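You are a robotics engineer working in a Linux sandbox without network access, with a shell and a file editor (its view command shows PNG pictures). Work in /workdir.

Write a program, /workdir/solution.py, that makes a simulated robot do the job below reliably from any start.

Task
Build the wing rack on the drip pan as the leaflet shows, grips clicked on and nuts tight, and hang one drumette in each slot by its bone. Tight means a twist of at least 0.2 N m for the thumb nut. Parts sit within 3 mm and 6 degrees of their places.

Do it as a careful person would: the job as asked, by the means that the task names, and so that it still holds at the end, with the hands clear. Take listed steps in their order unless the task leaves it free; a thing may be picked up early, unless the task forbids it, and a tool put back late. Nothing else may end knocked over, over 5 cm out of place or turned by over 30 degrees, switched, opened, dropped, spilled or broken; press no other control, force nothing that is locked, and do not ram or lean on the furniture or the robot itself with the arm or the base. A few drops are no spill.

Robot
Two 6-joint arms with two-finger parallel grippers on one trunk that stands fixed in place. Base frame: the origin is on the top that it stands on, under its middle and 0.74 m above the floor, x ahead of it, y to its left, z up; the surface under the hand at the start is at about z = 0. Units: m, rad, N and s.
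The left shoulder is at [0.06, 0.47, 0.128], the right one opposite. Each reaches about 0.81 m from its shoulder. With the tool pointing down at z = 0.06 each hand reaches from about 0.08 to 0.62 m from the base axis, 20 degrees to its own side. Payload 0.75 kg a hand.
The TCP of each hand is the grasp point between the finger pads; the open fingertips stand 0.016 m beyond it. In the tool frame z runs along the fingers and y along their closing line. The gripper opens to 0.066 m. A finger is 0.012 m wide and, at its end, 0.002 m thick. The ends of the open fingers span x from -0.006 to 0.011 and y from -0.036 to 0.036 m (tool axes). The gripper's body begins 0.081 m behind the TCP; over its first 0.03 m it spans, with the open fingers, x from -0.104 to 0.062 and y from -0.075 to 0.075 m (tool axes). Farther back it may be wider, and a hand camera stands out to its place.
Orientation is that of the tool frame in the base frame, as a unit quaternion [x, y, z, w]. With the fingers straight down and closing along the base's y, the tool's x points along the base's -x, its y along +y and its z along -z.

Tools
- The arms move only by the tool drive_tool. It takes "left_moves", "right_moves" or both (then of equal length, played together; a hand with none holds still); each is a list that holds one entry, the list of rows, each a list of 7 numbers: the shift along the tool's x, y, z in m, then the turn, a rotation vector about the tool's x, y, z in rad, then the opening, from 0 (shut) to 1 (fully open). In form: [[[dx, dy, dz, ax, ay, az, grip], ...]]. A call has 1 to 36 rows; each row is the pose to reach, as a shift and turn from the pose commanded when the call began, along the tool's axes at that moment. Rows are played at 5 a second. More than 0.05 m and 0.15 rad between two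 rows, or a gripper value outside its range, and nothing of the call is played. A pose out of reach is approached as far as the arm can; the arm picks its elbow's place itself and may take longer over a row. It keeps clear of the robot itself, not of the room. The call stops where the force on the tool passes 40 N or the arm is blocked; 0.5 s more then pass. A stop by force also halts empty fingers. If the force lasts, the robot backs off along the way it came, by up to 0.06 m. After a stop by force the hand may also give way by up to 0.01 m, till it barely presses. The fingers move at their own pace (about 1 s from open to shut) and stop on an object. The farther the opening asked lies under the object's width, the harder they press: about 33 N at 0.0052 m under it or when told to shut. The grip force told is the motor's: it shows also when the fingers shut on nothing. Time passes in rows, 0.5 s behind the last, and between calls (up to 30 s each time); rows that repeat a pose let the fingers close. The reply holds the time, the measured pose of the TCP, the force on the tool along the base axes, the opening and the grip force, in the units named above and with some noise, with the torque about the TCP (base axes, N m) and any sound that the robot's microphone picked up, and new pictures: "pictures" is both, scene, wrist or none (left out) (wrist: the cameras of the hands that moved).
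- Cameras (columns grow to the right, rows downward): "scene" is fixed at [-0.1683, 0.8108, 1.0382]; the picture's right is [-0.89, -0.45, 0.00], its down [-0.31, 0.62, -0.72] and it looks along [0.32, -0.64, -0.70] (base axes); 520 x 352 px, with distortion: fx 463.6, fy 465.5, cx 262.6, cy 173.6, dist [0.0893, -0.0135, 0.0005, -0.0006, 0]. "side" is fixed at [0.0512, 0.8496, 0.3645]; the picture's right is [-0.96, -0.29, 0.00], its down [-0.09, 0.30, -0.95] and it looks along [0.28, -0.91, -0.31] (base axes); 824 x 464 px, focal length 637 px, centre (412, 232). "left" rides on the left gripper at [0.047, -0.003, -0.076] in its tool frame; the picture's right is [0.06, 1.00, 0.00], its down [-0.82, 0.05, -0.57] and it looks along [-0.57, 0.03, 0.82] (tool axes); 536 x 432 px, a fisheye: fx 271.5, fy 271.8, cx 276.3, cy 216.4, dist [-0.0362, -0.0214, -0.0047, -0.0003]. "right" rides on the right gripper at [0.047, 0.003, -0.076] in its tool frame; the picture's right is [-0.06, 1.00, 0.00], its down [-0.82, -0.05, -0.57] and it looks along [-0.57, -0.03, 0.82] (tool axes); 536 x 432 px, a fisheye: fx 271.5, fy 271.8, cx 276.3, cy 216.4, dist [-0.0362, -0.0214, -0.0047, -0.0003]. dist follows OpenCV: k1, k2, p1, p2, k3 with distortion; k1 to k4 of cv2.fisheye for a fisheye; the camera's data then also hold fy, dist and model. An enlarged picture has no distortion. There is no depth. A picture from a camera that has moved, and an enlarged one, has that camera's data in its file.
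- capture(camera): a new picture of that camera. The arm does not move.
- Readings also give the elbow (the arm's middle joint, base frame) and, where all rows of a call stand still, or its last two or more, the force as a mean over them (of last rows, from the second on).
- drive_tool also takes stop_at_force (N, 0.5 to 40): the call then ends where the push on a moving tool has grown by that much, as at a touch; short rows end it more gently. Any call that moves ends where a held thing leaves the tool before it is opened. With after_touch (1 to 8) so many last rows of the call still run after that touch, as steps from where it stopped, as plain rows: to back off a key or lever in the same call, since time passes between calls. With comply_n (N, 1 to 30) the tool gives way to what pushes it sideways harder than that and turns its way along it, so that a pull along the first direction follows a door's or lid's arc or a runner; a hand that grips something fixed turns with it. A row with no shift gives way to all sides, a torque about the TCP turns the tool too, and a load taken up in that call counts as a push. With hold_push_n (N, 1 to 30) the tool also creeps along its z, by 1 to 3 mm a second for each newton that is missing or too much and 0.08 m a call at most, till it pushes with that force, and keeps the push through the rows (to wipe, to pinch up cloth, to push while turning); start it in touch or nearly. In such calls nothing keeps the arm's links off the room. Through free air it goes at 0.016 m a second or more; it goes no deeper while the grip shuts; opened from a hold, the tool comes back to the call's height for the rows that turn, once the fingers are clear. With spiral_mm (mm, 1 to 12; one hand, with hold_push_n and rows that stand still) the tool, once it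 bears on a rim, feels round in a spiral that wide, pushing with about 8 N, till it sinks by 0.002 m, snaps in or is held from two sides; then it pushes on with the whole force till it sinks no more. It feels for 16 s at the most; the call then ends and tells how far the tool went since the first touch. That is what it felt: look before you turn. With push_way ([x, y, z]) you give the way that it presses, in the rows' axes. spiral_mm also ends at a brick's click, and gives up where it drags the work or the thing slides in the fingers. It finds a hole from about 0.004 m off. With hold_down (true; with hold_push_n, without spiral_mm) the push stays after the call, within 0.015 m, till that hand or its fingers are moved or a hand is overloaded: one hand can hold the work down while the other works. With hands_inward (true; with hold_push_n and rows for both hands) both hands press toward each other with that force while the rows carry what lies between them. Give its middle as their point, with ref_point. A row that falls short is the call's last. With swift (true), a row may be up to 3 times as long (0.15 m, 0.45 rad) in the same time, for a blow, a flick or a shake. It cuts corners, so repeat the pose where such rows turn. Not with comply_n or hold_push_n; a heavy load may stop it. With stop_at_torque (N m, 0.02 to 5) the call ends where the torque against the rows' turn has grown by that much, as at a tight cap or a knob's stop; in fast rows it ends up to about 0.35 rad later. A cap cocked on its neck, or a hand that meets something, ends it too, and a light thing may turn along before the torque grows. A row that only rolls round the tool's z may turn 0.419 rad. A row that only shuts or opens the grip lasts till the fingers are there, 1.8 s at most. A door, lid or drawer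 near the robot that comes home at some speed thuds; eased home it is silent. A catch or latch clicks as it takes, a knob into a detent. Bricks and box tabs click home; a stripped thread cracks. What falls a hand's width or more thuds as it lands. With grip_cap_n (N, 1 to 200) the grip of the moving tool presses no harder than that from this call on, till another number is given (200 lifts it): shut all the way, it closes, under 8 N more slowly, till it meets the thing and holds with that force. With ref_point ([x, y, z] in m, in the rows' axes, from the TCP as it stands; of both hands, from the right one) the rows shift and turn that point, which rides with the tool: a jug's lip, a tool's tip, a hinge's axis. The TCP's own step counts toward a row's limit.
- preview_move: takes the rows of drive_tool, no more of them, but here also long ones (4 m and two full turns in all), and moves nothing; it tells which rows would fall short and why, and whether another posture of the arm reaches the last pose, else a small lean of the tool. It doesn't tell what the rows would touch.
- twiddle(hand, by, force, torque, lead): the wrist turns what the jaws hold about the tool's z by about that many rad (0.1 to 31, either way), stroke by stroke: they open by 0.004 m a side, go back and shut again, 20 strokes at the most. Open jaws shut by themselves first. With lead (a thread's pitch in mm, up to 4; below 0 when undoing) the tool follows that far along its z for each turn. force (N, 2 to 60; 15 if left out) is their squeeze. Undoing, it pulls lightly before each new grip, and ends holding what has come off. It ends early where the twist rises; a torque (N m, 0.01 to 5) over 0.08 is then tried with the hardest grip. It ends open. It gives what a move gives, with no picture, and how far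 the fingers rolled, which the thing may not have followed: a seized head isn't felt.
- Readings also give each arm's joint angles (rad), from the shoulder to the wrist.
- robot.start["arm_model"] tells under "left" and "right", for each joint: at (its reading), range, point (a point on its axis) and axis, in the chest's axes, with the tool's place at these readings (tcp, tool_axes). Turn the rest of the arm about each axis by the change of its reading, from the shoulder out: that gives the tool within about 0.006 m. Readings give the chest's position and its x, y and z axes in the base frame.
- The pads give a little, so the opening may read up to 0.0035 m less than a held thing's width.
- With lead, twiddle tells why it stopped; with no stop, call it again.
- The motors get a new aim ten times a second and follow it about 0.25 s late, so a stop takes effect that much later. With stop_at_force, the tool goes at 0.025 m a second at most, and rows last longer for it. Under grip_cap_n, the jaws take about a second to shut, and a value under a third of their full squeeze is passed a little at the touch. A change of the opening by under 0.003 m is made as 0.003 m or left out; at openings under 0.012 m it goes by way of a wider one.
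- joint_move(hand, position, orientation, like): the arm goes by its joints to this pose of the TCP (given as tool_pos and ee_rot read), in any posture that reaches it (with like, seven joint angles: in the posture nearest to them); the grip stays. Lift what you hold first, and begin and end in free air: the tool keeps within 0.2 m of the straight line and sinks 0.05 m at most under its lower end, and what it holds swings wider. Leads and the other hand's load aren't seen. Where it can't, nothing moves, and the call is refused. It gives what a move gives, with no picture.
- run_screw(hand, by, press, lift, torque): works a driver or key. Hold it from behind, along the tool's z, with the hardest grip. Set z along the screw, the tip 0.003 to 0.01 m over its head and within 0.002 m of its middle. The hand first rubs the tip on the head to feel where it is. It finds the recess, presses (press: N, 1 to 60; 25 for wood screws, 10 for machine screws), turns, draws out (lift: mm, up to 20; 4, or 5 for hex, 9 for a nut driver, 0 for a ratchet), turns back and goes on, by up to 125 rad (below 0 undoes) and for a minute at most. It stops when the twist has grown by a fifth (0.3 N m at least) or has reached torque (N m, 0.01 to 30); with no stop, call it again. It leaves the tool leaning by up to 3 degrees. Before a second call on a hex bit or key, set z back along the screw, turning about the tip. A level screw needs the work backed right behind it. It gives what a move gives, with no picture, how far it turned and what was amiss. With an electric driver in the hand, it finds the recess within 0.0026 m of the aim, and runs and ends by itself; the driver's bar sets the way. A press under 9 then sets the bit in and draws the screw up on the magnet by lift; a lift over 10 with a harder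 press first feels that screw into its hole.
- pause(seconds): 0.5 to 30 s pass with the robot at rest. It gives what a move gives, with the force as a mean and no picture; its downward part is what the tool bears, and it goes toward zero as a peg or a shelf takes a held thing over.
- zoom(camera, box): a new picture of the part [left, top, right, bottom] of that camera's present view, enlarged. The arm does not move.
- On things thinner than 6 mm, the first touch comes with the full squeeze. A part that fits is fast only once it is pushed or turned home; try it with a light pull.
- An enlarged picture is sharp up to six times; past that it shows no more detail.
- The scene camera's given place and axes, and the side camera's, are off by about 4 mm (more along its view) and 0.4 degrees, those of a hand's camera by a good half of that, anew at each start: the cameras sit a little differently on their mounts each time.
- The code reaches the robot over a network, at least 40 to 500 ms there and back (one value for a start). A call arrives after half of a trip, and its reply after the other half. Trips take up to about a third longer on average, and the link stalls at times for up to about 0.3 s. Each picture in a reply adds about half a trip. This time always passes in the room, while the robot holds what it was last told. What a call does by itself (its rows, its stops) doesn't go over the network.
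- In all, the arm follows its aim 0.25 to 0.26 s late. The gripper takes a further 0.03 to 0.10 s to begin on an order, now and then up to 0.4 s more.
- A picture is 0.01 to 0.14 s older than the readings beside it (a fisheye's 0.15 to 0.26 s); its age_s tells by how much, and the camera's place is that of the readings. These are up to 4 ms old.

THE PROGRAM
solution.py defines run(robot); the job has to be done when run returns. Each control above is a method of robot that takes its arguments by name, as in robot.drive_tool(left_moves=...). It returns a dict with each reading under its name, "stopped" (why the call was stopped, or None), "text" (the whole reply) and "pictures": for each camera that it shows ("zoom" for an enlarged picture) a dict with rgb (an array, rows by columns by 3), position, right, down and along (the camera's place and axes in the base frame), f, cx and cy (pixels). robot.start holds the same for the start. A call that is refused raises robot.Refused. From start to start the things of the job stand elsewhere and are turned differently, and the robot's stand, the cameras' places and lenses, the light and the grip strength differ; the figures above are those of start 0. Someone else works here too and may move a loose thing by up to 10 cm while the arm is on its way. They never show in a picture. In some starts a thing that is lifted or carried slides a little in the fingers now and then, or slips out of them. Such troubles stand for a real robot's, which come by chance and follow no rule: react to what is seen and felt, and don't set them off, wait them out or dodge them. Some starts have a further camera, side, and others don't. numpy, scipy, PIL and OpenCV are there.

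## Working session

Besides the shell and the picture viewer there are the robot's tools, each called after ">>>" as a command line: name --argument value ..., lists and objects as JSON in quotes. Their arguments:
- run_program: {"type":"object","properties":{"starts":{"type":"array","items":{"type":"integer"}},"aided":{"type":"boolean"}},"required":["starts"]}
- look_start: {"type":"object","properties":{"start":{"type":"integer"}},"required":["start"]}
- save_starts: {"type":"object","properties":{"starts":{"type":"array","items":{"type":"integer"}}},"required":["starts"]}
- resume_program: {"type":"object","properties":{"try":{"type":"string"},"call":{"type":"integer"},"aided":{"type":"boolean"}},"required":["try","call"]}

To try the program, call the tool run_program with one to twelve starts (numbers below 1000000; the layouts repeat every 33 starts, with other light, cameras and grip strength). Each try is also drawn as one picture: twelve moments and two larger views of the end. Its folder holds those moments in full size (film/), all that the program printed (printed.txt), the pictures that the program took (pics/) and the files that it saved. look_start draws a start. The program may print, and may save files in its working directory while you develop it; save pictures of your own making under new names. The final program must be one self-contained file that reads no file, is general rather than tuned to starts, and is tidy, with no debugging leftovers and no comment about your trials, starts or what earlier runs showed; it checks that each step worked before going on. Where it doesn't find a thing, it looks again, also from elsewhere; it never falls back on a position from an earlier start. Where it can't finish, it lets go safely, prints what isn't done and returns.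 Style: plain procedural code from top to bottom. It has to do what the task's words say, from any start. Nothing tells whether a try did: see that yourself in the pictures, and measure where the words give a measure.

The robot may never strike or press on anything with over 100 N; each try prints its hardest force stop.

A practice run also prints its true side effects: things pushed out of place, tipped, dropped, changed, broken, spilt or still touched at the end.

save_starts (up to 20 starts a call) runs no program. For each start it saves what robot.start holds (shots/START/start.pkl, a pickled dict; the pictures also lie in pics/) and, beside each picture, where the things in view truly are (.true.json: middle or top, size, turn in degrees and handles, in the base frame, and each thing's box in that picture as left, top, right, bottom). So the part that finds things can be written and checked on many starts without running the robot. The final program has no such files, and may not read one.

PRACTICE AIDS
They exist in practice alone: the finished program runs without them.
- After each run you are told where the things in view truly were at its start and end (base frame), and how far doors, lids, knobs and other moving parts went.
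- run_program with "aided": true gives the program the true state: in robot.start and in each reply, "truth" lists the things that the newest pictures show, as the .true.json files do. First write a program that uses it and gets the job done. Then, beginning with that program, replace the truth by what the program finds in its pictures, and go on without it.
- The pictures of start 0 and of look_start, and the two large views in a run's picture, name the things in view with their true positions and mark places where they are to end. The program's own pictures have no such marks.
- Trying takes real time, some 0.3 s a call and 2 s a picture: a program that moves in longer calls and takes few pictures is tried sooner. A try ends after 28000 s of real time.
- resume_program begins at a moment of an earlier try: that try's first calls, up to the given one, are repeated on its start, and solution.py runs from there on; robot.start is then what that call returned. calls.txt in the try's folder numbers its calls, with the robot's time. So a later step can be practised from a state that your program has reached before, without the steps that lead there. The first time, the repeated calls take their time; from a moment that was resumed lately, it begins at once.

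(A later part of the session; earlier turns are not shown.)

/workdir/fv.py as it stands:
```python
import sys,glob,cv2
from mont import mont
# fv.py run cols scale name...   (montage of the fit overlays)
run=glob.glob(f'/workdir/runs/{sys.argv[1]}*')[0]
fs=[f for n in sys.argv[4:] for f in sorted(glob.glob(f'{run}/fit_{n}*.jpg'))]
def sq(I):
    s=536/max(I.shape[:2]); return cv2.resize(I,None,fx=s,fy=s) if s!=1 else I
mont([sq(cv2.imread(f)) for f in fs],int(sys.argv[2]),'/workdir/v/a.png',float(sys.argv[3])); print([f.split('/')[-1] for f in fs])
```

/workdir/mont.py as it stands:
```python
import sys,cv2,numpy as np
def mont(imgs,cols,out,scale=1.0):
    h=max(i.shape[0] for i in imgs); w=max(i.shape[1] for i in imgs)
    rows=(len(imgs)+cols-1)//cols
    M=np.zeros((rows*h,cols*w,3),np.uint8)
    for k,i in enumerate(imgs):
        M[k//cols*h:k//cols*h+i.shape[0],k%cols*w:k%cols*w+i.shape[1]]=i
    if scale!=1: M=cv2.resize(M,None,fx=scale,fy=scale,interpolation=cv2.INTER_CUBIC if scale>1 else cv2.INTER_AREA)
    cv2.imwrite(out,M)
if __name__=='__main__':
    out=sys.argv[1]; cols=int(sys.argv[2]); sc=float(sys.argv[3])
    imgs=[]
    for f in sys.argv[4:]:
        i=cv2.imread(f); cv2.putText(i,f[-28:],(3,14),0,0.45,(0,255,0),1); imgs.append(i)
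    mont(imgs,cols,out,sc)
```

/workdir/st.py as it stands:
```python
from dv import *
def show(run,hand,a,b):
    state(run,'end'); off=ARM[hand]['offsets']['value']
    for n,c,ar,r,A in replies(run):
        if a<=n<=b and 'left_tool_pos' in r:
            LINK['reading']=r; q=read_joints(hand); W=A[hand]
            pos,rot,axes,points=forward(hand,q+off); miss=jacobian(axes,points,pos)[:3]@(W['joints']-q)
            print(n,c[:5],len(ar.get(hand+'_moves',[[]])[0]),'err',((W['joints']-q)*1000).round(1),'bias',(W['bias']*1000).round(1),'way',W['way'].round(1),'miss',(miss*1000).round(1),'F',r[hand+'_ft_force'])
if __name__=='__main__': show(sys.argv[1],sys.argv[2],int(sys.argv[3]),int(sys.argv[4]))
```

>>> run_program --starts '[34,35,36,37,38,39]'

```text
start 34: the program ran to its end; ended at 507 s after 252 calls; force stops 0; side effects: rack post0 is still touched; picture: runs/031_start34/film.png
truly, at the start (base frame, m): drip pan middle [0.324, -0.033, 0.019], turned -90.0 degrees; steam cup middle [0.161, -0.364, 0.014], turned -89.0 degrees; rack post middle [0.361, -0.226, 0.07], turned -92.0 degrees; rack post middle [0.449, -0.229, 0.07], turned -92.0 degrees; slotted rack plate middle [0.281, 0.165, 0.03], turned -91.0 degrees; glazed drumette middle [0.243, 0.361, 0.047], turned 105.0 degrees; glazed drumette middle [0.258, 0.301, 0.047], turned 172.0 degrees; glazed drumette middle [0.307, 0.377, 0.047], turned -121.0 degrees; glazed drumette middle [0.323, 0.317, 0.047], turned -54.0 degrees; glazed drumette middle [0.371, 0.394, 0.047], turned 13.0 degrees; glazed drumette middle [0.387, 0.335, 0.047], turned 80.0 degrees; glazed drumette middle [0.284, -0.4, 0.047], turned 119.0 degrees; glazed drumette middle [0.282, -0.463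, 0.047], turned -174.0 degrees; glazed drumette middle [0.35, -0.404, 0.047], turned -107.0 degrees; glazed drumette middle [0.348, -0.465, 0.047], turned -40.0 degrees; glazed drumette middle [0.417, -0.405, 0.047], turned 27.0 degrees
truly, at the end (base frame, m): drip pan middle [0.248, -0.036, 0.019], turned -87.0 degrees; steam cup middle [0.249, -0.037, 0.018], turned -56.0 degrees; rack post middle [0.386, -0.022, 0.128], turned 4.0 degrees; rack post middle [0.113, -0.044, 0.066], turned -87.0 degrees; slotted rack plate middle [0.281, 0.165, 0.03], turned -91.0 degrees; glazed drumette middle [0.243, 0.361, 0.047], turned 105.0 degrees; glazed drumette middle [0.258, 0.301, 0.047], turned 172.0 degrees; glazed drumette middle [0.307, 0.377, 0.047], turned -121.0 degrees; glazed drumette middle [0.323, 0.317, 0.047], turned -54.0 degrees; glazed drumette middle [0.371, 0.394, 0.047], turned 13.0 degrees; glazed drumette middle [0.387, 0.335, 0.047], turned 80.0 degrees; glazed drumette middle [0.284, -0.4, 0.047], turned 119.0 degrees; glazed drumette middle [0.282, -0.463, 0.047], turned -174.0 degrees; glazed drumette middle [0.35, -0.404, 0.047], turned -107.0 degrees; glazed drumette middle [0.348, -0.465, 0.047], turned -40.0 degrees; glazed drumette middle [0.417, -0.405, 0.047], turned 27.0 degrees
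Traceback (most recent call last):
  File "solution.py", line 1968, in run
    _run(robot)
    ~~~~^^^^^^^
  File "solution.py", line 1872, in run
    assemble()
    ~~~~~~~~^^
  File "solution.py", line 1863, in assemble
    step(*details)
    ~~~~^^^^^^^^^^
  File "solution.py", line 1839, in install
    fit_in(hand, thing, goal)
    ~~~~~~^^^^^^^^^^^^^^^^^^^
  File "solution.py", line 1651, in plug_in
    lower_into(hand, post, place, (SOCKET_TOP - POST_FOOT) * MM, 15)
    ~~~~~~~~~~^^^^^^^^^^^^^^^^^^^^^^^^^^^^^^^^^^^^^^^^^^^^^^^^^^^^^^
  File "solution.py", line 1575, in lower_into
    take_aim(hand, thing, place, depth + 0.018)
    ~~~~~~~~^^^^^^^^^^^^^^^^^^^^^^^^^^^^^^^^^^^
  File "solution.py", line 1555, in take_aim
    raise Trouble(f"the pan or the {name} is not where it should be")
<run_path>.Trouble: the pan or the post is not where it should be

start 35: the program ran to its end; ended at 216 s after 105 calls; force stops 0; side effects: none; picture: runs/031_start35/film.png
truly, at the start (base frame, m): drip pan middle [0.373, 0.01, 0.019], turned -90.0 degrees; steam cup middle [0.182, -0.161, 0.018], turned -53.0 degrees; rack post middle [0.394, -0.184, 0.07], turned -86.0 degrees; rack post middle [0.482, -0.177, 0.07], turned -86.0 degrees; slotted rack plate middle [0.327, 0.213, 0.03], turned -90.0 degrees; glazed drumette middle [0.307, 0.398, 0.047], turned 100.0 degrees; glazed drumette middle [0.318, 0.336, 0.047], turned 167.0 degrees; glazed drumette middle [0.372, 0.408, 0.047], turned -126.0 degrees; glazed drumette middle [0.383, 0.347, 0.047], turned -59.0 degrees; glazed drumette middle [0.438, 0.421, 0.047], turned 8.0 degrees; glazed drumette middle [0.448, 0.36, 0.047], turned 75.0 degrees; glazed drumette middle [0.242,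 -0.325, 0.047], turned 116.0 degrees; glazed drumette middle [0.237, -0.388, 0.047], turned -177.0 degrees; glazed drumette middle [0.308, -0.332, 0.047], turned -110.0 degrees; glazed drumette middle [0.303, -0.394, 0.047], turned -43.0 degrees; glazed drumette middle [0.374, -0.337, 0.047], turned 24.0 degrees
truly, at the end (base frame, m): drip pan middle [0.373, 0.011, 0.019], turned -90.0 degrees; steam cup middle [0.182, -0.161, 0.018], turned -53.0 degrees; rack post middle [0.394, -0.184, 0.07], turned -86.0 degrees; rack post middle [0.482, -0.177, 0.07], turned -86.0 degrees; slotted rack plate middle [0.327, 0.213, 0.03], turned -90.0 degrees; glazed drumette middle [0.307, 0.398, 0.047], turned 100.0 degrees; glazed drumette middle [0.318, 0.336, 0.047], turned 167.0 degrees; glazed drumette middle [0.372, 0.408, 0.047], turned -126.0 degrees; glazed drumette middle [0.383, 0.347, 0.047], turned -59.0 degrees; glazed drumette middle [0.438, 0.421, 0.047], turned 8.0 degrees; glazed drumette middle [0.448, 0.36, 0.047], turned 75.0 degrees; glazed drumette middle [0.242, -0.325, 0.047], turned 116.0 degrees; glazed drumette middle [0.237, -0.388, 0.047], turned -177.0 degrees; glazed drumette middle [0.308, -0.332, 0.047], turned -110.0 degrees; glazed drumette middle [0.303, -0.394, 0.047], turned -43.0 degrees; glazed drumette middle [0.374, -0.337, 0.047], turned 24.0 degrees
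Traceback (most recent call last):
  File "solution.py", line 1968, in run
    _run(robot)
    ~~~~^^^^^^^
  File "solution.py", line 1872, in run
    assemble()
    ~~~~~~~~^^
  File "solution.py", line 1863, in assemble
    step(*details)
    ~~~~^^^^^^^^^^
  File "solution.py", line 1833, in install
    plan = plan_route(name, place)
  File "solution.py", line 1823, in plan_route
    raise Trouble(f"no {name} can be reached")
<run_path>.Trouble: no grip can be reached

start 36: the program ran to its end; ended at 959 s after 562 calls; force stops 1, the hardest at 55 N; side effects: roast leaflet is still touched; picture: runs/031_start36/film.png
truly, at the start (base frame, m): drip pan middle [0.292, 0.058, 0.019], turned -95.0 degrees; steam cup middle [0.001, -0.153, 0.014], turned 80.0 degrees; rack post middle [0.363, -0.135, 0.07], turned -90.0 degrees; rack post middle [0.451, -0.135, 0.07], turned -90.0 degrees; slotted rack plate middle [0.323, 0.255, 0.03], turned -90.0 degrees; glazed drumette middle [0.217, 0.465, 0.047], turned 79.0 degrees; glazed drumette middle [0.205, 0.404, 0.047], turned 146.0 degrees; glazed drumette middle [0.282, 0.452, 0.047], turned -147.0 degrees; glazed drumette middle [0.271, 0.391, 0.047], turned -80.0 degrees; glazed drumette middle [0.348, 0.44, 0.047], turned -13.0 degrees; glazed drumette middle [0.336, 0.38, 0.047], turned 54.0 degrees; glazed drumette middle [0.222, -0.258, 0.047], turned 121.0 degrees; glazed drumette middle [0.222, -0.321, 0.047], turned -172.0 degrees; glazed drumette middle [0.288, -0.259, 0.047], turned -105.0 degrees; glazed drumette middle [0.289, -0.321, 0.047], turned -38.0 degrees; glazed drumette middle [0.355, -0.259, 0.047], turned 29.0 degrees
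truly, at the end (base frame, m): drip pan middle [0.218, 0.022, 0.019], turned -105.0 degrees; steam cup middle [0.219, 0.021, 0.018], turned 34.0 degrees; rack post middle [0.087, 0.056, 0.066], turned -105.0 degrees; rack post middle [0.349, -0.013, 0.066], turned -15.0 degrees; slotted rack plate middle [0.218, 0.022, 0.121], turned -104.0 degrees; glazed drumette middle [0.217, 0.465, 0.047], turned 79.0 degrees; glazed drumette middle [0.205, 0.404, 0.047], turned 146.0 degrees; glazed drumette middle [0.282, 0.452, 0.047], turned -147.0 degrees; glazed drumette middle [0.271, 0.391, 0.047], turned -80.0 degrees; glazed drumette middle [0.348, 0.44, 0.047], turned -13.0 degrees; glazed drumette middle [0.336, 0.38, 0.047], turned 54.0 degrees; glazed drumette middle [0.222, -0.259, 0.047], turned 121.0 degrees; glazed drumette middle [0.221, -0.322, 0.047], turned -172.0 degrees; glazed drumette middle [0.288, -0.26, 0.047], turned -105.0 degrees; glazed drumette middle [0.288, -0.322, 0.047], turned -38.0 degrees; glazed drumette middle [0.355, -0.259, 0.047], turned 29.0 degrees
and, target, yaw * side_of(hand) * DEG, 0.32, pitch * DEG))
                 ~~~~~~~~~^^^^^^^^^^^^^^^^^^^^^^^^^^^^^^^^^^^^^^^^^^^^^^^^^^^^^^^^^^^^
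  File "solution.py", line 1227, in look_from
    travel(hand, pose)
    ~~~~~~^^^^^^^^^^^^
  File "solution.py", line 962, in travel
    follow(hand, [pose for a, b in legs for pose in between(hand, a, b, step, ease=True)], rest)
    ~~~~~~^^^^^^^^^^^^^^^^^^^^^^^^^^^^^^^^^^^^^^^^^^^^^^^^^^^^^^^^^^^^^^^^^^^^^^^^^^^^^^^^^^^^^^
  File "solution.py", line 833, in follow
    return play(hand, commands + commands[-1:] * rest, **options)
  File "solution.py", line 822, in play
    raise Trouble(f"the {hand} hand was stopped: {reply['stopped']}")
<run_path>.Trouble: the left hand was stopped: stopped in row 7 (left hand): the force on the tool passed its limit at 55 N (the readings are from after the stop); the commanded pose is now the measured one

start 37: the program ran to its end; ended at 288 s after 168 calls; force stops 0; side effects: rack grip0 is still touched; picture: runs/031_start37/film.png
truly, at the start (base frame, m): drip pan middle [0.373, 0.06, 0.019], turned -90.0 degrees; steam cup middle [0.355, -0.467, 0.014], turned -63.0 degrees; rack post middle [0.364, -0.141, 0.07], turned -90.0 degrees; rack post middle [0.452, -0.141, 0.07], turned -90.0 degrees; slotted rack plate middle [0.362, 0.247, 0.03], turned -90.0 degrees; glazed drumette middle [0.226, 0.467, 0.047], turned 77.0 degrees; glazed drumette middle [0.212, 0.407, 0.047], turned 144.0 degrees; glazed drumette middle [0.29, 0.452, 0.047], turned -149.0 degrees; glazed drumette middle [0.277, 0.391, 0.047], turned -82.0 degrees; glazed drumette middle [0.356, 0.438, 0.047], turned -15.0 degrees; glazed drumette middle [0.342, 0.378, 0.047], turned 52.0 degrees; glazed drumette middle [0.248, -0.261, 0.047], turned 124.0 degrees; glazed drumette middle [0.251, -0.324, 0.047], turned -169.0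 degrees; glazed drumette middle [0.315, -0.259, 0.047], turned -102.0 degrees; glazed drumette middle [0.318, -0.321, 0.047], turned -35.0 degrees; glazed drumette middle [0.381, -0.255, 0.047], turned 32.0 degrees
truly, at the end (base frame, m): drip pan middle [0.373, 0.06, 0.019], turned -90.0 degrees; steam cup middle [0.355, -0.467, 0.014], turned -63.0 degrees; rack post middle [0.364, -0.141, 0.07], turned -90.0 degrees; rack post middle [0.452, -0.141, 0.07], turned -90.0 degrees; slotted rack plate middle [0.362, 0.247, 0.03], turned -90.0 degrees; glazed drumette middle [0.226, 0.467, 0.047], turned 77.0 degrees; glazed drumette middle [0.212, 0.407, 0.047], turned 144.0 degrees; glazed drumette middle [0.29, 0.452, 0.047], turned -149.0 degrees; glazed drumette middle [0.277, 0.391, 0.047], turned -82.0 degrees; glazed drumette middle [0.356, 0.438, 0.047], turned -15.0 degrees; glazed drumette middle [0.342, 0.378, 0.047], turned 52.0 degrees; glazed drumette middle [0.248, -0.261, 0.047], turned 124.0 degrees; glazed drumette middle [0.251, -0.324, 0.047], turned -169.0 degrees; glazed drumette middle [0.315, -0.259, 0.047], turned -102.0 degrees; glazed drumette middle [0.318, -0.321, 0.047], turned -35.0 degrees; glazed drumette middle [0.381, -0.255, 0.047], turned 32.0 degrees
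Traceback (most recent call last):
  File "solution.py", line 1968, in run
    _run(robot)
    ~~~~^^^^^^^
  File "solution.py", line 1872, in run
    assemble()
    ~~~~~~~~^^
  File "solution.py", line 1863, in assemble
    step(*details)
    ~~~~^^^^^^^^^^
  File "solution.py", line 1839, in install
    fit_in(hand, thing, goal)
    ~~~~~~^^^^^^^^^^^^^^^^^^^
  File "solution.py", line 1637, in click_on
    lower_into(hand, grip, place, (RIB_TOP - TAB_TOP) * MM, 24)
    ~~~~~~~~~~^^^^^^^^^^^^^^^^^^^^^^^^^^^^^^^^^^^^^^^^^^^^^^^^^
  File "solution.py", line 1584, in lower_into
    raise Trouble(f"the {thing['name']} does not go into its place")
<run_path>.Trouble: the grip does not go into its place

start 38: the program ran to its end; ended at 1177 s after 691 calls; force stops 0; side effects: none; picture: runs/031_start38/film.png
truly, at the start (base frame, m): drip pan middle [0.316, 0.069, 0.019], turned -92.0 degrees; steam cup middle [0.108, 0.036, 0.014], turned 60.0 degrees; rack post middle [0.34, -0.16, 0.07], turned -83.0 degrees; rack post middle [0.427, -0.149, 0.07], turned -83.0 degrees; slotted rack plate middle [0.323, 0.255, 0.03], turned -90.0 degrees; glazed drumette middle [0.33, 0.499, 0.047], turned 64.0 degrees; glazed drumette middle [0.302, 0.444, 0.047], turned 131.0 degrees; glazed drumette middle [0.389, 0.47, 0.047], turned -162.0 degrees; glazed drumette middle [0.362, 0.414, 0.047], turned -95.0 degrees; glazed drumette middle [0.449, 0.441, 0.047], turned -28.0 degrees; glazed drumette middle [0.422, 0.386, 0.047], turned 39.0 degrees; glazed drumette middle [0.26, -0.303, 0.047], turned 125.0 degrees; glazed drumette middle [0.264, -0.365, 0.047], turned -168.0 degrees; glazed drumette middle [0.326, -0.299, 0.047], turned -101.0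 degrees; glazed drumette middle [0.331, -0.361, 0.047], turned -34.0 degrees; glazed drumette middle [0.392, -0.294, 0.047], turned 33.0 degrees
truly, at the end (base frame, m): drip pan middle [0.281, 0.114, 0.019], turned -111.0 degrees; steam cup middle [0.28, 0.115, 0.018], turned 9.0 degrees; rack post middle [0.408, 0.065, 0.066], turned -21.0 degrees; rack post middle [0.155, 0.164, 0.066], turned -21.0 degrees; slotted rack plate middle [0.281, 0.115, 0.121], turned -111.0 degrees; glazed drumette middle [0.33, 0.499, 0.047], turned 64.0 degrees; glazed drumette middle [0.302, 0.444, 0.047], turned 131.0 degrees; glazed drumette middle [0.389, 0.47, 0.047], turned -162.0 degrees; glazed drumette middle [0.362, 0.414, 0.047], turned -95.0 degrees; glazed drumette middle [0.449, 0.441, 0.047], turned -28.0 degrees; glazed drumette middle [0.422, 0.386, 0.047], turned 39.0 degrees; glazed drumette middle [0.26, -0.303, 0.047], turned 125.0 degrees; glazed drumette middle [0.264, -0.365, 0.047], turned -168.0 degrees; glazed drumette middle [0.326, -0.299, 0.047], turned -101.0 degrees; glazed drumette middle [0.331, -0.361, 0.047], turned -34.0 degrees; glazed drumette middle [0.392, -0.294, 0.047], turned 33.0 degrees
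", line 1839, in install
    fit_in(hand, thing, goal)
    ~~~~~~^^^^^^^^^^^^^^^^^^^
  File "solution.py", line 1705, in screw_on
    look_at_place(hand, nut, place, 5)
    ~~~~~~~~~~~~~^^^^^^^^^^^^^^^^^^^^^
  File "solution.py", line 1625, in look_at_place
    raise Lost(thing)
<run_path>.Lost: a nut is not where it was

During handling of the above exception, another exception occurred:

Traceback (most recent call last):
  File "solution.py", line 1968, in run
    _run(robot)
    ~~~~^^^^^^^
  File "solution.py", line 1872, in run
    assemble()
    ~~~~~~~~^^
  File "solution.py", line 1863, in assemble
    step(*details)
    ~~~~^^^^^^^^^^
  File "solution.py", line 1844, in install
    find_again(lost.thing)
    ~~~~~~~~~~^^^^^^^^^^^^
  File "solution.py", line 1295, in find_again
    raise Trouble(f"a {thing['name']} is not to be seen")
<run_path>.Trouble: a nut is not to be seen

start 39: the program ran to its end; ended at 922 s after 546 calls; force stops 0; side effects: none; picture: runs/031_start39/film.png
truly, at the start (base frame, m): drip pan middle [0.324, 0.069, 0.019], turned -92.0 degrees; steam cup middle [0.094, -0.205, 0.014], turned 147.0 degrees; rack post middle [0.413, -0.135, 0.07], turned -90.0 degrees; rack post middle [0.501, -0.135, 0.07], turned -90.0 degrees; slotted rack plate middle [0.361, 0.279, 0.03], turned -90.0 degrees; glazed drumette middle [0.245, 0.467, 0.047], turned 97.0 degrees; glazed drumette middle [0.252, 0.405, 0.047], turned 164.0 degrees; glazed drumette middle [0.31, 0.474, 0.047], turned -129.0 degrees; glazed drumette middle [0.318, 0.412, 0.047], turned -62.0 degrees; glazed drumette middle [0.376, 0.482, 0.047], turned 5.0 degrees; glazed drumette middle [0.383, 0.421, 0.047], turned 72.0 degrees; glazed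 drumette middle [0.282, -0.257, 0.047], turned 119.0 degrees; glazed drumette middle [0.279, -0.319, 0.047], turned -174.0 degrees; glazed drumette middle [0.348, -0.261, 0.047], turned -107.0 degrees; glazed drumette middle [0.346, -0.322, 0.047], turned -40.0 degrees; glazed drumette middle [0.415, -0.263, 0.047], turned 27.0 degrees
truly, at the end (base frame, m): drip pan middle [0.203, 0.055, 0.019], turned -92.0 degrees; steam cup middle [0.204, 0.056, 0.018], turned 144.0 degrees; rack post middle [0.339, 0.05, 0.066], turned -2.0 degrees; rack post middle [0.067, 0.061, 0.066], turned -93.0 degrees; slotted rack plate middle [0.203, 0.056, 0.121], turned -92.0 degrees; glazed drumette middle [0.245, 0.467, 0.047], turned 97.0 degrees; glazed drumette middle [0.252, 0.405, 0.047], turned 164.0 degrees; glazed drumette middle [0.31, 0.474, 0.047], turned -129.0 degrees; glazed drumette middle [0.318, 0.412, 0.047], turned -62.0 degrees; glazed drumette middle [0.376, 0.482, 0.047], turned 5.0 degrees; glazed drumette middle [0.383, 0.421, 0.047], turned 72.0 degrees; glazed drumette middle [0.282, -0.257, 0.047], turned 119.0 degrees; glazed drumette middle [0.279, -0.319, 0.047], turned -174.0 degrees; glazed drumette middle [0.348, -0.261, 0.047], turned -107.0 degrees; glazed drumette middle [0.346, -0.322, 0.047], turned -40.0 degrees; glazed drumette middle [0.415, -0.263, 0.047], turned 27.0 degrees
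ile "solution.py", line 1839, in install
    fit_in(hand, thing, goal)
    ~~~~~~^^^^^^^^^^^^^^^^^^^
  File "solution.py", line 1706, in screw_on
    seize(hand, nut, nut["grasp"])
    ~~~~~^^^^^^^^^^^^^^^^^^^^^^^^^
  File "solution.py", line 1441, in seize
    raise Lost(thing)
<run_path>.Lost: a nut is not where it was

During handling of the above exception, another exception occurred:

Traceback (most recent call last):
  File "solution.py", line 1968, in run
    _run(robot)
    ~~~~^^^^^^^
  File "solution.py", line 1872, in run
    assemble()
    ~~~~~~~~^^
  File "solution.py", line 1863, in assemble
    step(*details)
    ~~~~^^^^^^^^^^
  File "solution.py", line 1844, in install
    find_again(lost.thing)
    ~~~~~~~~~~^^^^^^^^^^^^
  File "solution.py", line 1295, in find_again
    raise Trouble(f"a {thing['name']} is not to be seen")
<run_path>.Trouble: a nut is not to be seen
```

```bash
cd /workdir; grep -v -e " state " -e " either " runs/031_start34/log.txt | cut -c1-230 | head -90
```

```text
   6   12.3 fit 001_1 pan 0.68 d[-18.8  -6.5  -0. ] r[ 0.  -0.  -1.2] 
   8   16.3 fit 002_2 pan 0.73 d[-1.7 -1.4  0. ] r[-0. -0. -2.] 
  10   20.8 fit 003_3 pan 0.64 d[-1.4 -0.6  0. ] r[-0.  -0.   0.1] 
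  12   25.3 fit 004_4 pan 0.64 d[ 1.1  0.  -0. ] r[-0. -0. -1.] 
  14   31.3 fit 005_5 pan 0.54 d[-0.4  0.1  0. ] r[-0. -0.  0.] 
  16   35.4 fit 006_6 pan 0.62 d[ 0.   0.2 -0. ] r[ 0. -0.  0.] 
  18   40.9 fit 007_7 pan 0.66 d[-0.6 -0.6  0. ] r[-0.  -0.   0.1] 
  20   44.8 fit 008_8 pan 0.56 d[-0. -0. -0.] r[-0. -0. -0.] 
  22   48.5 fit 009_9 pan 0.63 d[-0.2  0.2 -0. ] r[-0.  -0.   0.1] 
  24   51.5 fit 010_10 pan 0.73 d[-0.   0.1  0. ] r[-0. -0.  0.] 
  26   54.8 fit 011_11 pan 0.74 d[-0.  -0.1  0. ] r[-0. -0. -0.] 
  28   58.0 fit 012_12 pan 0.60 d[ 0.2  0.1 -0. ] r[-0. -0.  0.] 
  30   62.9 fit 013_13 pan 0.58 d[-0.  -0.1 -0. ] r[ 0. -0.  0.] 
  32   67.8 fit 014_14 pan 0.57 d[-0.  -0.4 -0. ] r[-0.  0.  0.] 
  35   74.5 fit 015_15 pan 0.65 d[ 5.1 -3.   0. ] r[ 0.  -0.  -0.7] 
  37   78.1 fit 016_16 pan 0.67 d[ 2.  -1.2  0. ] r[-0.   0.  -0.3] 
  39   82.6 fit 017_17 pan 0.66 d[ 1.1 -0.6  0. ] r[ 0.  -0.  -0.1] 
  41   87.1 fit 018_18 pan 0.56 d[-1.   0.5 -0. ] r[-0.   0.   0.1] 
  43   93.2 fit 019_19 pan 0.57 d[-0.1  0.1  0. ] r[ 0. -0.  0.] 
  45   97.4 fit 020_20 pan 0.63 d[-0.1 -0.   0. ] r[0. 0. 0.] 
  47  102.9 fit 021_21 pan 0.63 d[ 0.3 -0.2  0. ] r[-0.  0. -0.] 
  49  106.8 fit 022_22 pan 0.58 d[-0.1 -0.   0. ] r[ 0. -0.  0.] 
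  51  110.8 fit 023_23 pan 0.53 d[-0.1 -0.1 -0. ] r[0. 0. 0.] 
  53  113.6 fit 024_24 pan 0.67 d[ 0. -0.  0.] r[ 0.  0. -0.] 
  55  116.9 fit 025_25 pan 0.56 d[-0.3  0.1  0. ] r[ 0. -0.  0.] 
  57  120.3 fit 026_26 pan 0.47 d[-0.1  0.1 -0. ] r[0. 0. 0.] 
  59  125.2 fit 027_27 pan 0.53 d[ 0.  -0.1 -0. ] r[0. 0. 0.] 
  61  130.1 fit 028_28 pan 0.29 d[0. 0. 0.] r[0. 0. 0.] REJECTED
  62  132.8 fit 009_29 leaflet 0.64 d[-0.7 -0.6 -0.1] r[-0.1 -0.   0.1] 
  62  132.8 leaflet missing 0 [(array([504.3, -40.6,  -0.1]), 0)]
  62  132.8 fit 006_30 grip 0.59 d[-1.2 -1.4  1.6] r[-6.1 -2.2  0.2] 
  62  132.8 fit 006_31 grip 0.56 d[-1.2  0.2  2.6] r[-5.9  2.8  3.8] 
  62  132.8 grip missing 0 [(array([ 273.9, -181.4,    6.6]), 20), (array([ 308.8, -277.3,    7.6]), 154)]
  62  132.8 fit 027_32 drumette 0.54 d[-0.2  1.2 -0.6] r[0.  0.4 0. ] 
  62  132.8 fit 002_33 drumette 0.51 d[-0.9 -1.5 -0.7] r[-0.3  0.6  0. ] 
  62  132.8 fit 025_34 drumette 0.52 d[ 1.3 -1.1 -0.6] r[-1.   0.3  0.2] 
  62  132.8 fit 025_35 drumette 0.49 d[ 0.   1.6 -0.1] r[ 0.1  0.  -0.5] 
  62  132.8 fit 026_36 drumette 0.49 d[ 0.6 -0.  -0.7] r[0.  0.3 0.4] 
  62  132.8 fit 009_37 drumette 0.54 d[1.9 0.6 0.6] r[ 0.3 -0.2 -6.5] 
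  62  132.8 fit 009_38 drumette 0.55 d[2.  0.6 0.4] r[ 1.  -0.1  7. ] 
  62  132.8 fit 006_39 drumette 0.51 d[-0.4  0.6  0.1] r[ 0.5  0.7 -3.7] 
  62  132.8 fit 023_40 drumette 0.51 d[ 0.6 -2.1 -0. ] r[-1.  -0.5 -1. ] 
  62  132.8 fit 010_41 drumette 0.52 d[-2.   0.2 -0.2] r[ 0.7  0.6 -4.9] 
  62  132.8 fit 010_42 drumette 0.57 d[ 1.2 -1.4  0.2] r[ 0.4 -0.3 -1.8] 
  62  132.8 fit 016_43 drumette 0.55 d[-0.2 -1.5  0.6] r[-0.2  0.3 -0. ] 
  62  132.8 drumette missing 0 [(array([389.5, 331.4,   4.7]), 0), (array([246.4, 358.7,   4.4]), 0), (array([326.1, 314.2,   4.5]), 0), (array([262.4, 299.3,   5. ]), 0), (array([310.6, 375.2,   4.4]), 0), (array([ 409.5, -469.4,
  62  132.8 fit 019_44 plate 0.63 d[ 0.8  0.2 -0.3] r[ 0. -0. -2.] 
  62  132.8 plate missing 0 [(array([283.3, 162.7,  19.7]), -2)]
  62  132.8 fit 014_45 post 0.57 d[-0.1  1.2  0.8] r[ 0.3 -0.5  0.6] 
  62  132.8 fit 006_46 post 0.50 d[-1.2 -1.1  1. ] r[-0.1 -0.1 -2.7] 
  62  132.8 post missing 0 [(array([ 447.4, -231.3,    8.7]), 1), (array([ 358.8, -228.6,    9. ]), -3)]
  62  132.8 fit 010_47 nut 0.72 d[ 0.1 -0.8 -4.6] r[-6.1 -6.1 -0. ] 
  62  132.8 fit 017_48 nut 0.30 d[0. 0. 0.] r[0. 0. 0.] REJECTED
  62  132.8 fit 008_49 nut 0.66 d[-3.   1.5  3.4] r[ 0.2  0.2 -0. ] 
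  62  132.8 nut missing 0 [(array([ 382.6, -323.3,    0.4]), 0), (array([ 394.5, -216. ,    8.4]), 0)]
  62  132.8 fit 016_50 cup 0.54 d[-2.4  0.7  0.2] r[ 0. -0. -0.] 
  62  132.8 cup missing 0 [(array([ 157.6, -364.3,    0.2]), 0)]
  62  132.8 STEP grip 1
  62  132.8 plan grip right cost 2.55 {'pitch': 0, 'offset': 0, 'opening': 0.034} to [  0.  -98.   15.6] from [ 273.7 -181.     6.6]
  64  166.9 fit 029_51 grip 0.76 d[-0.6  0.5  1.9] r[-4.4 -1.2  0.2] 
  68  174.5 take grip miss [ 0.1 -0.2 -0.3] width 16.80 force 26.90 moved [-0.  -0.4 -1.1]
  72  180.2 fit 031_52 grip 0.64 d[-0.5  0.4 -0. ] r[ 0.9 -0.6 -0. ] pan 0.73 d[-0.5 -0.2 -0. ] r[ 0.  -0.  -0.1] 
  76  188.7 enter grip miss [-0.4  0.4 -0.3] off [ 0.4 -0.2  6.9] depth 10.90 turn [ 0.2 -0.2 -0.1]
  78  192.4   * drive_tool None heard: snap
  78  192.4 home grip off [ 0.5 -0.3 -1. ] [1.1, 1.2, 25.5]
  84  200.3 fit 033_53 grip 0.77 d[0.1 0.  0.2] r[-0.6 -0.5 -0.1] pan 0.69 d[0.2 0.1 0. ] r[-0. -0. -0.] 
  84  200.3 seated grip [-0.1 -0.1  0.2] lean [-0.6 -0.5 -0.1]
  84  200.3 STEP grip 2
  84  200.3 plan grip right cost 6.49 {'pitch': -20, 'offset': 0, 'opening': 0.034} to [ 0.  98.  15.6] from [ 308.8 -276.9    7.6]
  86  213.8 fit 034_54 grip 0.74 d[-0.1  0.4  0.3] r[-0.2  0.2  0.1] 
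  89  219.9 take grip miss [ 0.8 -0.   0.3] width 16.60 force 27.20 moved [-0.8 -0.6 -1.5]
  93  229.4 fit 036_55 grip 0.61 d[-3.7  0.2  5. ] r[1.1 1.5 0.5] pan 0.72 d[ 0.2 -0.2  0. ] r[-0. -0.  0.] 
 103  246.1    first [1.  1.7 8.1]
 104  247.7 enter grip miss [-0.7 -0.4  0.5] off [-2.9 -0.8 -1.3] depth 10.90 turn [ 0.1  1.2 -0.5]
 106  251.2   * drive_tool None heard: snap
 106  251.2 home grip off [-3.6  0.3 -5.7] [4.9, -1.1, 25.2]
 112  258.9 fit 038_56 grip 0.71 d[-0.4  0.3 -1.1] r[ 0.3  1.4 -0.6] pan 0.65 d[-0.1  0.1  0. ] r[-0. -0.  0.] 
 112  258.9 seated grip [-0.2  0.2 -1. ] lean [ 0.3  1.4 -0.6]
 112  258.9 STEP steam cup
 112  258.9 plan cup right cost 1.17 {'pitch': -10, 'offset': 0, 'opening': 0.062} to [0. 0. 4.] from [ 157.6 -364.3    0.2]
 114  267.3 fit 039_57 cup 0.66 d[-0.5 -0.1  0.4] r[-0. -0.  0.] 
 124  283.7 take cup miss [0.5 0.5 1.3] width 43.40 force 26.80 moved [-1.5 -1.5 -1.6]
 128  292.7 fit 041_58 cup 0.56 d[-1.1  0.6 -0.3] r[ 0.4 -0.3  0.1] pan 0.67 d[ 0.1  0.3 -0. ] r[ 0.  0. -0.] 
 132  301.3    first [-0.9  0.6  5.7]
 133  302.9 enter cup miss [0.5 0.2 1.6] off [-1.2  0.7  0.3] depth 8.30 turn [0.2 0.2 0.1]
 134  304.0 home cup off [-1.2  0.7  0.2] [1.4, 3.0, 10.9]
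 140  310.9 fit 043_59 cup 0.67 d[ 0.4 -0.8  0.7] r[-0.   0.1 -0. ] pan 0.62 d[-0.2  0.1 -0. ] r[ 0. -0.  0.] 
 140  310.9 seated cup [ 0.6 -0.9  0.7] lean [-0.   0.1 -0. ]
 140  310.9 STEP room to work
 140  310.9 working place [255.  -40.4   0. ] -0.66 14.52 from [324.8 -35.4  -0. ] -0.66
```

```bash
cd /workdir && cat > lg.sh <<'E'
#!/bin/bash
# lg.sh run from to [width]: compact log
awk -v a=$2 -v b=$3 '$1+0>=a && $1+0<=b && $1 ~ /^[0-9]+$/' runs/$1*/log.txt | grep -v -e " state " -e " either " -e " stroke " | sed -e 's/  */ /g' -e 's/\[ /[/g' -e 's/ \]/]/g' -e "s/'//g" | cut -c1-${4:-170}
E
chmod +x lg.sh; ./lg.sh 031_start34 141 300
```

```text
 142 315.6 fit 044_60 pan 0.68 d[0.1 -0.4 -0.] r[0. 0. -0.] 
 146 324.1 take pan miss [-0.2 0.5 0.1] width 55.30 force 27.30 moved [-1.1 -0.4 -1.2]
 146 324.1 slide [-68.8 -4.4 0.] 0.22
 147 327.9 slide [-17. 6.2 0.] 1.11
 148 330.0 slide [-1.5 1.7 0.] 1.01
 149 331.6 slide [7. -2.1 0.] -0.75
 155 341.2 fit 045_61 pan 0.67 d[0.8 0.7 -0.1] r[-0.1 -0. 2.5] 
 155 341.2 STEP post 1
 155 341.2 plan post right cost 0.31 {pitch: 10, offset: 0, opening: 0.034} to [-136. 0. 4.] from [447.4 -231.2 8.7]
 157 345.4 fit 046_62 post 0.49 d[0.1 -0.5 0.2] r[0.1 0.1 -2.6] 
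 161 353.7 take post miss [0.1 0.8 0.7] width 15.20 force 27.00 moved [-0.7 0. -2.]
 165 362.7 fit 048_63 post 0.63 d[-1.5 -0.3 -1.2] r[0.7 -0.4 0.1] pan 0.74 d[0.4 -0.3 -0.2] r[0. -0.1 -0.2] 
 175 379.5 enter post miss [0.5 -0.7 -0.3] off [1.1 0.5 29.] depth 34.00 turn [0.5 -0.1 -0.1]
 177 383.6 home post off [-1.1 0.1 -0.9] [3.1, 1.8, 18.0]
 183 391.5 fit 050_64 post 0.57 d[1.6 0.5 -0.4] r[0. -0.8 0.1] pan 0.65 d[0. 0.3 -0.] r[0. -0. 0.1] 
 183 391.5 seated post [1.6 0.3 -0.3] lean [0. -0.8 0.]
 183 391.5 STEP post 2
 183 391.5 plan post right cost 0.12 {pitch: 10, offset: 0, opening: 0.034} to [136. 0. 4.] from [358.6 -228.5 9.]
 185 396.4 fit 051_65 post 0.54 d[0.8 -0.1 0.2] r[0.1 -0.4 0.3] 
 196 414.4 take post miss [-0.1 -0.5 1.2] width 15.20 force 27.20 moved [1.1 1.5 -0.8]
 200 422.8 fit 053_66 post 0.64 d[1. -0.5 0.5] r[0.8 0.7 -0.1] pan 0.67 d[-0.2 0.2 0.] r[-0. -0. 0.1] 
 210 439.4 first [0.7 1.3 33.9]
 211 440.9 enter post miss [-1. 0.7 0.6] off [0.9 1.5 33.9] depth 34.00 turn [0.7 -0.4 -0.1]
 222 457.0 first [0.9 1.4 34.]
 223 458.6 enter post miss [0.2 -0.8 -0.9] off [0.9 1.8 33.9] depth 34.00 turn [0.9 -0.4 0.3]
 228 463.9 fit 055_67 post 0.55 d[3.6 1.7 3.1] r[-1.1 1.3 1.1] pan 0.66 d[-0.1 0.1 0.] r[-0. -0. 0.] 
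 235 476.1 enter post miss [0.3 0.5 -0.2] off [1.5 0.7 30.2] depth 34.00 turn [0.5 -0.4 -0.1]
 237 480.2 home post off [2. 13.8 26.] [-2.6, 3.2, 30.5]
 242 487.1 fit 057_68 post 0.31 d[0.3 0.1 -0.6] r[-0.1 0.1 -0.3] pan 0.58 d[0.2 -0.1 -0.] r[-0. -0. 0.] 
 245 494.1 enter post miss [0.2 0.2 1.3] off [0.3 -0.2 27.4] depth 34.00 turn [0.1 -0. 0.1]
 247 498.3 home post off [1.4 14.7 23.3] [1.4, 8.9, 28.3]
 252 505.1 fit 059_69 post 0.26 d[0. 0. 0.] r[0. 0. 0.] pan 0.43 d[0. 0. 0.] r[0. 0. 0.] REJECTED
 252 505.1 Traceback (most recent call last):
 252 505.1 end real 719.37 cpu 55.88
```

```bash
cd /workdir && python fv.py 031_start34 3 0.9 053_66 055_67 057_68; python st.py 031_start34 right 200 247 | sed -e 's/  */ /g' | cut -c1-200
```

```text
['fit_053_66_052.jpg', 'fit_053_66_053.jpg', 'fit_055_67_054.jpg', 'fit_055_67_055.jpg', 'fit_057_68_056.jpg', 'fit_057_68_057.jpg']
201 drive 6 err [-2.5 -3.1 -2.5 5.6 1.4 -2.8] bias [0. 0. 0. 0. 0. 0.] way [-1. -1. 1. 1. -1. -1.] miss [0.4 0. 2.6] F [3.1, 4.8, -0.4]
202 drive 2 err [-1.6 2. -5.9 1.9 7.9 -2.6] bias [ 0. -2.4 -2. 0.5 0.2 0. ] way [-1. -1. -1. 1. -1. -1.] miss [ 0.2 -0.6 0.6] F [-0.3, 0.6, -2.6]
203 drive 2 err [-1.3 1.5 -3.3 1.9 5.8 -2.6] bias [ 0. -2.4 -2. -0.3 1.6 0. ] way [-1. -1. -1. 1. -1. -1.] miss [-0. -0.6 0.1] F [0.0, 0.7, -0.9]
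204 drive 2 err [-0.6 1.7 0.3 -0.3 3.9 0.9] bias [ 0. -2.4 -2. -0.7 3.2 0. ] way [-1. -1. -1. 1. -1. -1.] miss [-0.2 -0.9 -1.2] F [3.1, 3.4, -0.9]
205 drive 2 err [-0.4 3.7 -2.2 -0.2 6.5 1.3] bias [ 0. -2.4 -2. -1.5 6. 0. ] way [-1. -1. -1. 1. -1. -1.] miss [-0.3 -0.8 -1.5] F [3.4, 3.1, -0.8]
206 drive 2 err [-0.5 5.6 0.2 1.4 -7.9 -0.1] bias [ 0. -2.4 -2. -2.1 9.3 0. ] way [-1. -1. -1. 1. -1. -1.] miss [ 1. 1.2 -2.9] F [2.0, 2.0, -1.9]
207 drive 2 err [-0.3 1.9 3.8 -0.5 -3.7 0.6] bias [ 0. 2.1 -1.9 -1.7 3.9 0. ] way [-1. 1. -1. 1. -1. -1.] miss [ 0.2 -0.2 -2.2] F [-2.2, -2.5, -0.6]
208 drive 2 err [ 0.6 -3.7 5. 3.1 -3.8 2.7] bias [ 0. 3.6 1.2 -2.3 2.2 0. ] way [-1. 1. 1. 1. -1. -1.] miss [-0.9 0.4 0.6] F [0.1, 0.5, 0.5]
209 drive 2 err [ 0.4 -3.2 2.5 3. -3.7 1.3] bias [0. 3.6 1.2 0.3 2.4 0. ] way [-1. 1. 1. 1. -1. -1.] miss [-0.5 0.6 1.1] F [-0.2, 0.3, 0.8]
210 drive 5 err [ 0.4 5.7 9. -1.9 -6.5 -2.5] bias [0. 3.6 1.2 0.3 2.4 0. ] way [-1. 1. 1. 1. -1. -1.] miss [-0.2 -0.6 -6. ] F [1.4, 1.9, 10.7]
211 drive 3 err [ 0.2 12.3 -3. -1.9 4.9 -0.1] bias [0. 3.6 1.2 0.3 2.4 0. ] way [-1. 1. 1. 1. -1. -1.] miss [-0. -0.4 -5.9] F [-0.8, 0.8, 11.1]
212 drive 3 err [-0.5 9.9 1.7 -0.1 0.3 1.3] bias [0. 3.6 1.2 0.3 2.4 0. ] way [-1. 1. 1. 1. -1. -1.] miss [-0. -0.5 -6. ] F [-0.9, 0.1, 8.8]
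213 drive 4 err [ 0.1 4.9 -2.7 1.5 -2.4 -0.5] bias [0. 3.6 1.2 0.3 2.4 0. ] way [-1. 0.1 -1. 0.6 1. 1. ] miss [ 0.4 1. -1.7] F [-1.7, -3.3, 0.0]
214 drive 2 err [ 0.8 6.1 -4.9 -0.5 0.6 0.7] bias [0. 3.6 1.2 1.3 0.1 0. ] way [-1. 0.1 -1. 0.6 1. 1. ] miss [ 0.3 0.9 -1.8] F [-2.0, -1.9, -1.1]
215 drive 2 err [ 0.5 4. 0.2 -0.4 -2.1 -1.3] bias [ 0. 3.6 1.2 1.9 -1.4 0. ] way [-1. 0.1 -1. 0.6 1. 1. ] miss [ 0.1 0.4 -2.2] F [-2.7, -3.3, -2.0]
216 drive 2 err [ 1.3 1.7 -3.6 -4.3 8.2 -2. ] bias [ 0. 6.7 1.3 2.2 -2.5 0. ] way [-1. 1. -1. 0.6 1. 1. ] miss [-0.5 -0.8 -0.1] F [0.6, 0.0, 1.4]
217 drive 2 err [ 1.4 2. -5.1 -4.3 9.4 -1.7] bias [0. 6.7 1.3 1.1 0.6 0. ] way [-1. 1. -1. 0.6 1. 1. ] miss [-0.5 -0.7 0.2] F [0.3, 1.1, 1.0]
218 drive 2 err [ 1. -3. -3.5 -5.2 -3.3 -1.3] bias [0. 6.7 1.3 0.1 3.5 0. ] way [-1. 1. -1. 0.6 1. 1. ] miss [1.2 0.7 2.7] F [-3.8, -4.0, -1.8]
219 drive 2 err [ 0.8 -2. -1.6 5.3 -4.6 -5.6] bias [ 0. 4.3 -1.5 -2. 0.9 0. ] way [-1. -1. -1. 0.6 1. 1. ] miss [-0.4 1.8 1.9] F [2.1, 0.5, -1.4]
220 drive 2 err [ 1.4 -1.8 5.7 -4.5 -3.6 -3. ] bias [ 0. 4.3 -1.5 3.1 -4.5 0. ] way [-1. -1. -1. 0.6 1. 1. ] miss [-0.2 -0.5 -0.9] F [-1.0, -1.3, -2.8]
221 drive 2 err [ 1.4 -2.4 8.1 -4.4 -5.4 -3.2] bias [ 0. 4.3 -1.5 1.9 -3.5 0. ] way [-1. -1. -1. 0.6 1. 1. ] miss [-0.3 -0.6 -1.3] F [0.5, 0.5, -2.2]
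222 drive 5 err [ 1.5 7.6 5.7 -4. -2.9 -2.2] bias [ 0. 4.3 -1.5 1.9 -3.5 0. ] way [-1. -0.1 1. 1. -1. -1. ] miss [-0.4 -0.5 -6. ] F [0.8, 2.3, 6.9]
223 drive 3 err [ 1.1 13.8 -6. -4.6 8. 7.1] bias [ 0. 4.3 -1.5 1.9 -3.5 0. ] way [-1. -0.1 1. 1. -1. -1. ] miss [ 0. -0.4 -5.9] F [0.9, 1.8, 9.6]
224 drive 3 err [ 0.5 15.1 -7.4 -2.4 8.1 6.2] bias [ 0. 4.3 -1.5 1.9 -3.5 0. ] way [-1. -0.1 1. 1. -1. -1. ] miss [ 0.1 -0.1 -6.1] F [-1.9, -1.7, 0.6]
225 drive 4 err [ 0.2 14.6 -7.7 -1.2 9.3 -3.7] bias [ 0. 4.3 -1.5 1.9 -3.5 0. ] way [-1. -1. -1. 0.4 1. 1. ] miss [ 0. -0.1 -5.8] F [-3.1, -3.3, -1.2]
226 drive 5 err [ 2.3 13.3 -21.2 1. 15.6 -2.7] bias [0. 0. 0. 0. 0. 0.] way [ 1. 1. -1. -1. 1. 1.] miss [-0.6 1.6 -0.9] F [-3.1, -4.8, -2.1]
229 drive 5 err [-2.7 -4.5 -1.6 2.6 -0.2 -4. ] bias [0. 0. 0. 0. 0. 0.] way [-1. -1. 1. 1. -1. -1.] miss [ 1. -0.3 3. ] F [3.6, 4.6, -1.2]
230 drive 2 err [-1.2 2.1 -6.3 0.5 2. -3.6] bias [ 0. -3.6 -1.3 -1.6 -0.7 0. ] way [-1. -1. 1. 1. -1. -1.] miss [1. 0.4 0.9] F [1.4, 3.4, -0.9]
231 drive 2 err [-1. 2.8 -6.5 0.5 1.5 -3.4] bias [ 0. -3.6 -1.3 -2.7 -3.2 0. ] way [-1. -1. 1. 1. -1. -1.] miss [1. 0.6 0.6] F [1.7, 1.2, -1.7]
232 drive 2 err [-0.4 0.7 -1.6 0.5 4.6 -1.3] bias [ 0. -3.6 -1.3 -3.6 -6. 0. ] way [-1. -1. 1. 1. -1. -1.] miss [-0.3 -0.5 0. ] F [3.6, 4.2, 0.1]
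233 drive 2 err [-1.2 3. -5.1 2.4 1.7 -1.1] bias [ 0. -3.6 -1.3 -3.7 -4.1 0. ] way [-1. -1. 1. 1. -1. -1.] miss [0.6 0.5 0.1] F [1.0, 1.4, -1.6]
234 drive 2 err [-1.1 4.5 -7. 2.5 4. -0.9] bias [ 0. -3.6 -1.3 -3.6 -5.8 0. ] way [-1. -1. 1. 1. -1. -1.] miss [ 0.5 0.5 -0.2] F [1.1, 1.0, -2.2]
235 drive 5 err [ 0.6 9. -9.2 0.5 11.8 -0.3] bias [ 0. -3.6 -1.3 -3.6 -5.8 0. ] way [-1. 0. 1. 1. -1. -1.] miss [-0.6 0. -2.2] F [0.8, 1.2, 0.5]
236 drive 6 err [ -5.8 37.1 24.7 -10.1 1.5 -2.1] bias [ 0. -3.6 -1.3 -3.6 -5.8 0. ] way [-1. 1. 1. 1. -1. -1.] miss [ 0.6 -7.4 -29.4] F [-2.1, 0.8, 19.9]
237 drive 5 err [-18.8 37.5 15.3 9. 9.9 4.7] bias [ 0. -3.6 -1.3 -3.6 -5.8 0. ] way [-1. 1. 1. 1. -1. -1.] miss [ 3.9 -9.1 -26.2] F [-2.6, 3.2, 30.5]
238 drive 5 err [-10.5 37.8 15.2 -6.6 7.9 4.9] bias [ 0. -3.6 -1.3 -3.6 -5.8 0. ] way [-1. 1. 1. 1. -1. -1.] miss [ 2.6 -7.9 -26.6] F [-3.8, -2.4, 16.6]
239 drive 10 err [-2.3 21.1 -8.6 4. 11.4 -2.2] bias [ 0. -3.6 -1.3 -3.6 -5.8 0. ] way [-1. -1. -1. -1. 1. 1.] miss [ 0.4 -0.2 -9. ] F [-2.2, -2.1, -2.6]
240 drive 5 err [ 3. 9.2 -14.3 1.1 6.2 -1.2] bias [0. 0. 0. 0. 0. 0.] way [ 1. 1. -1. -1. 1. 1.] miss [-0.6 2.4 -0.6] F [-3.3, -4.7, -1.5]
243 drive 6 err [-2. -3.7 -0.4 1.5 -2.8 0.9] bias [0. 0. 0. 0. 0. 0.] way [-1. -1. 1. 0.7 -1. -1. ] miss [ 1.1 -0. 2.3] F [3.8, 4.8, -0.5]
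244 drive 2 err [ 0.2 -0. -4.3 -0.7 3.2 3.7] bias [ 0. -3. -0.3 -1.4 -1.9 0. ] way [-1. -1. 1. 0.7 -1. -1. ] miss [0.2 0.2 1.3] F [4.9, 5.2, -0.6]
245 drive 5 err [ 0.8 1.5 -4.8 -0.8 4.4 2.7] bias [ 0. -3. -0.3 -1.4 -1.9 0. ] way [-1. 0.1 1. 1. -1. -1. ] miss [-0.1 0.3 0.6] F [2.2, 3.5, 2.6]
246 drive 6 err [ -7.5 30.4 21.6 -10.4 3.1 -4.4] bias [ 0. -3. -0.3 -1.4 -1.9 0. ] way [-1. 1. 1. 1. -1. -1.] miss [ 1.5 -7.9 -24.6] F [-0.7, 4.4, 17.5]
247 drive 5 err [-19.6 32.6 14.5 6.8 13.4 2. ] bias [ 0. -3. -0.3 -1.4 -1.9 0. ] way [-1. 1. 1. 1. -1. -1.] miss [ 4.1 -10.2 -23.5] F [1.4, 8.9, 28.3]
```

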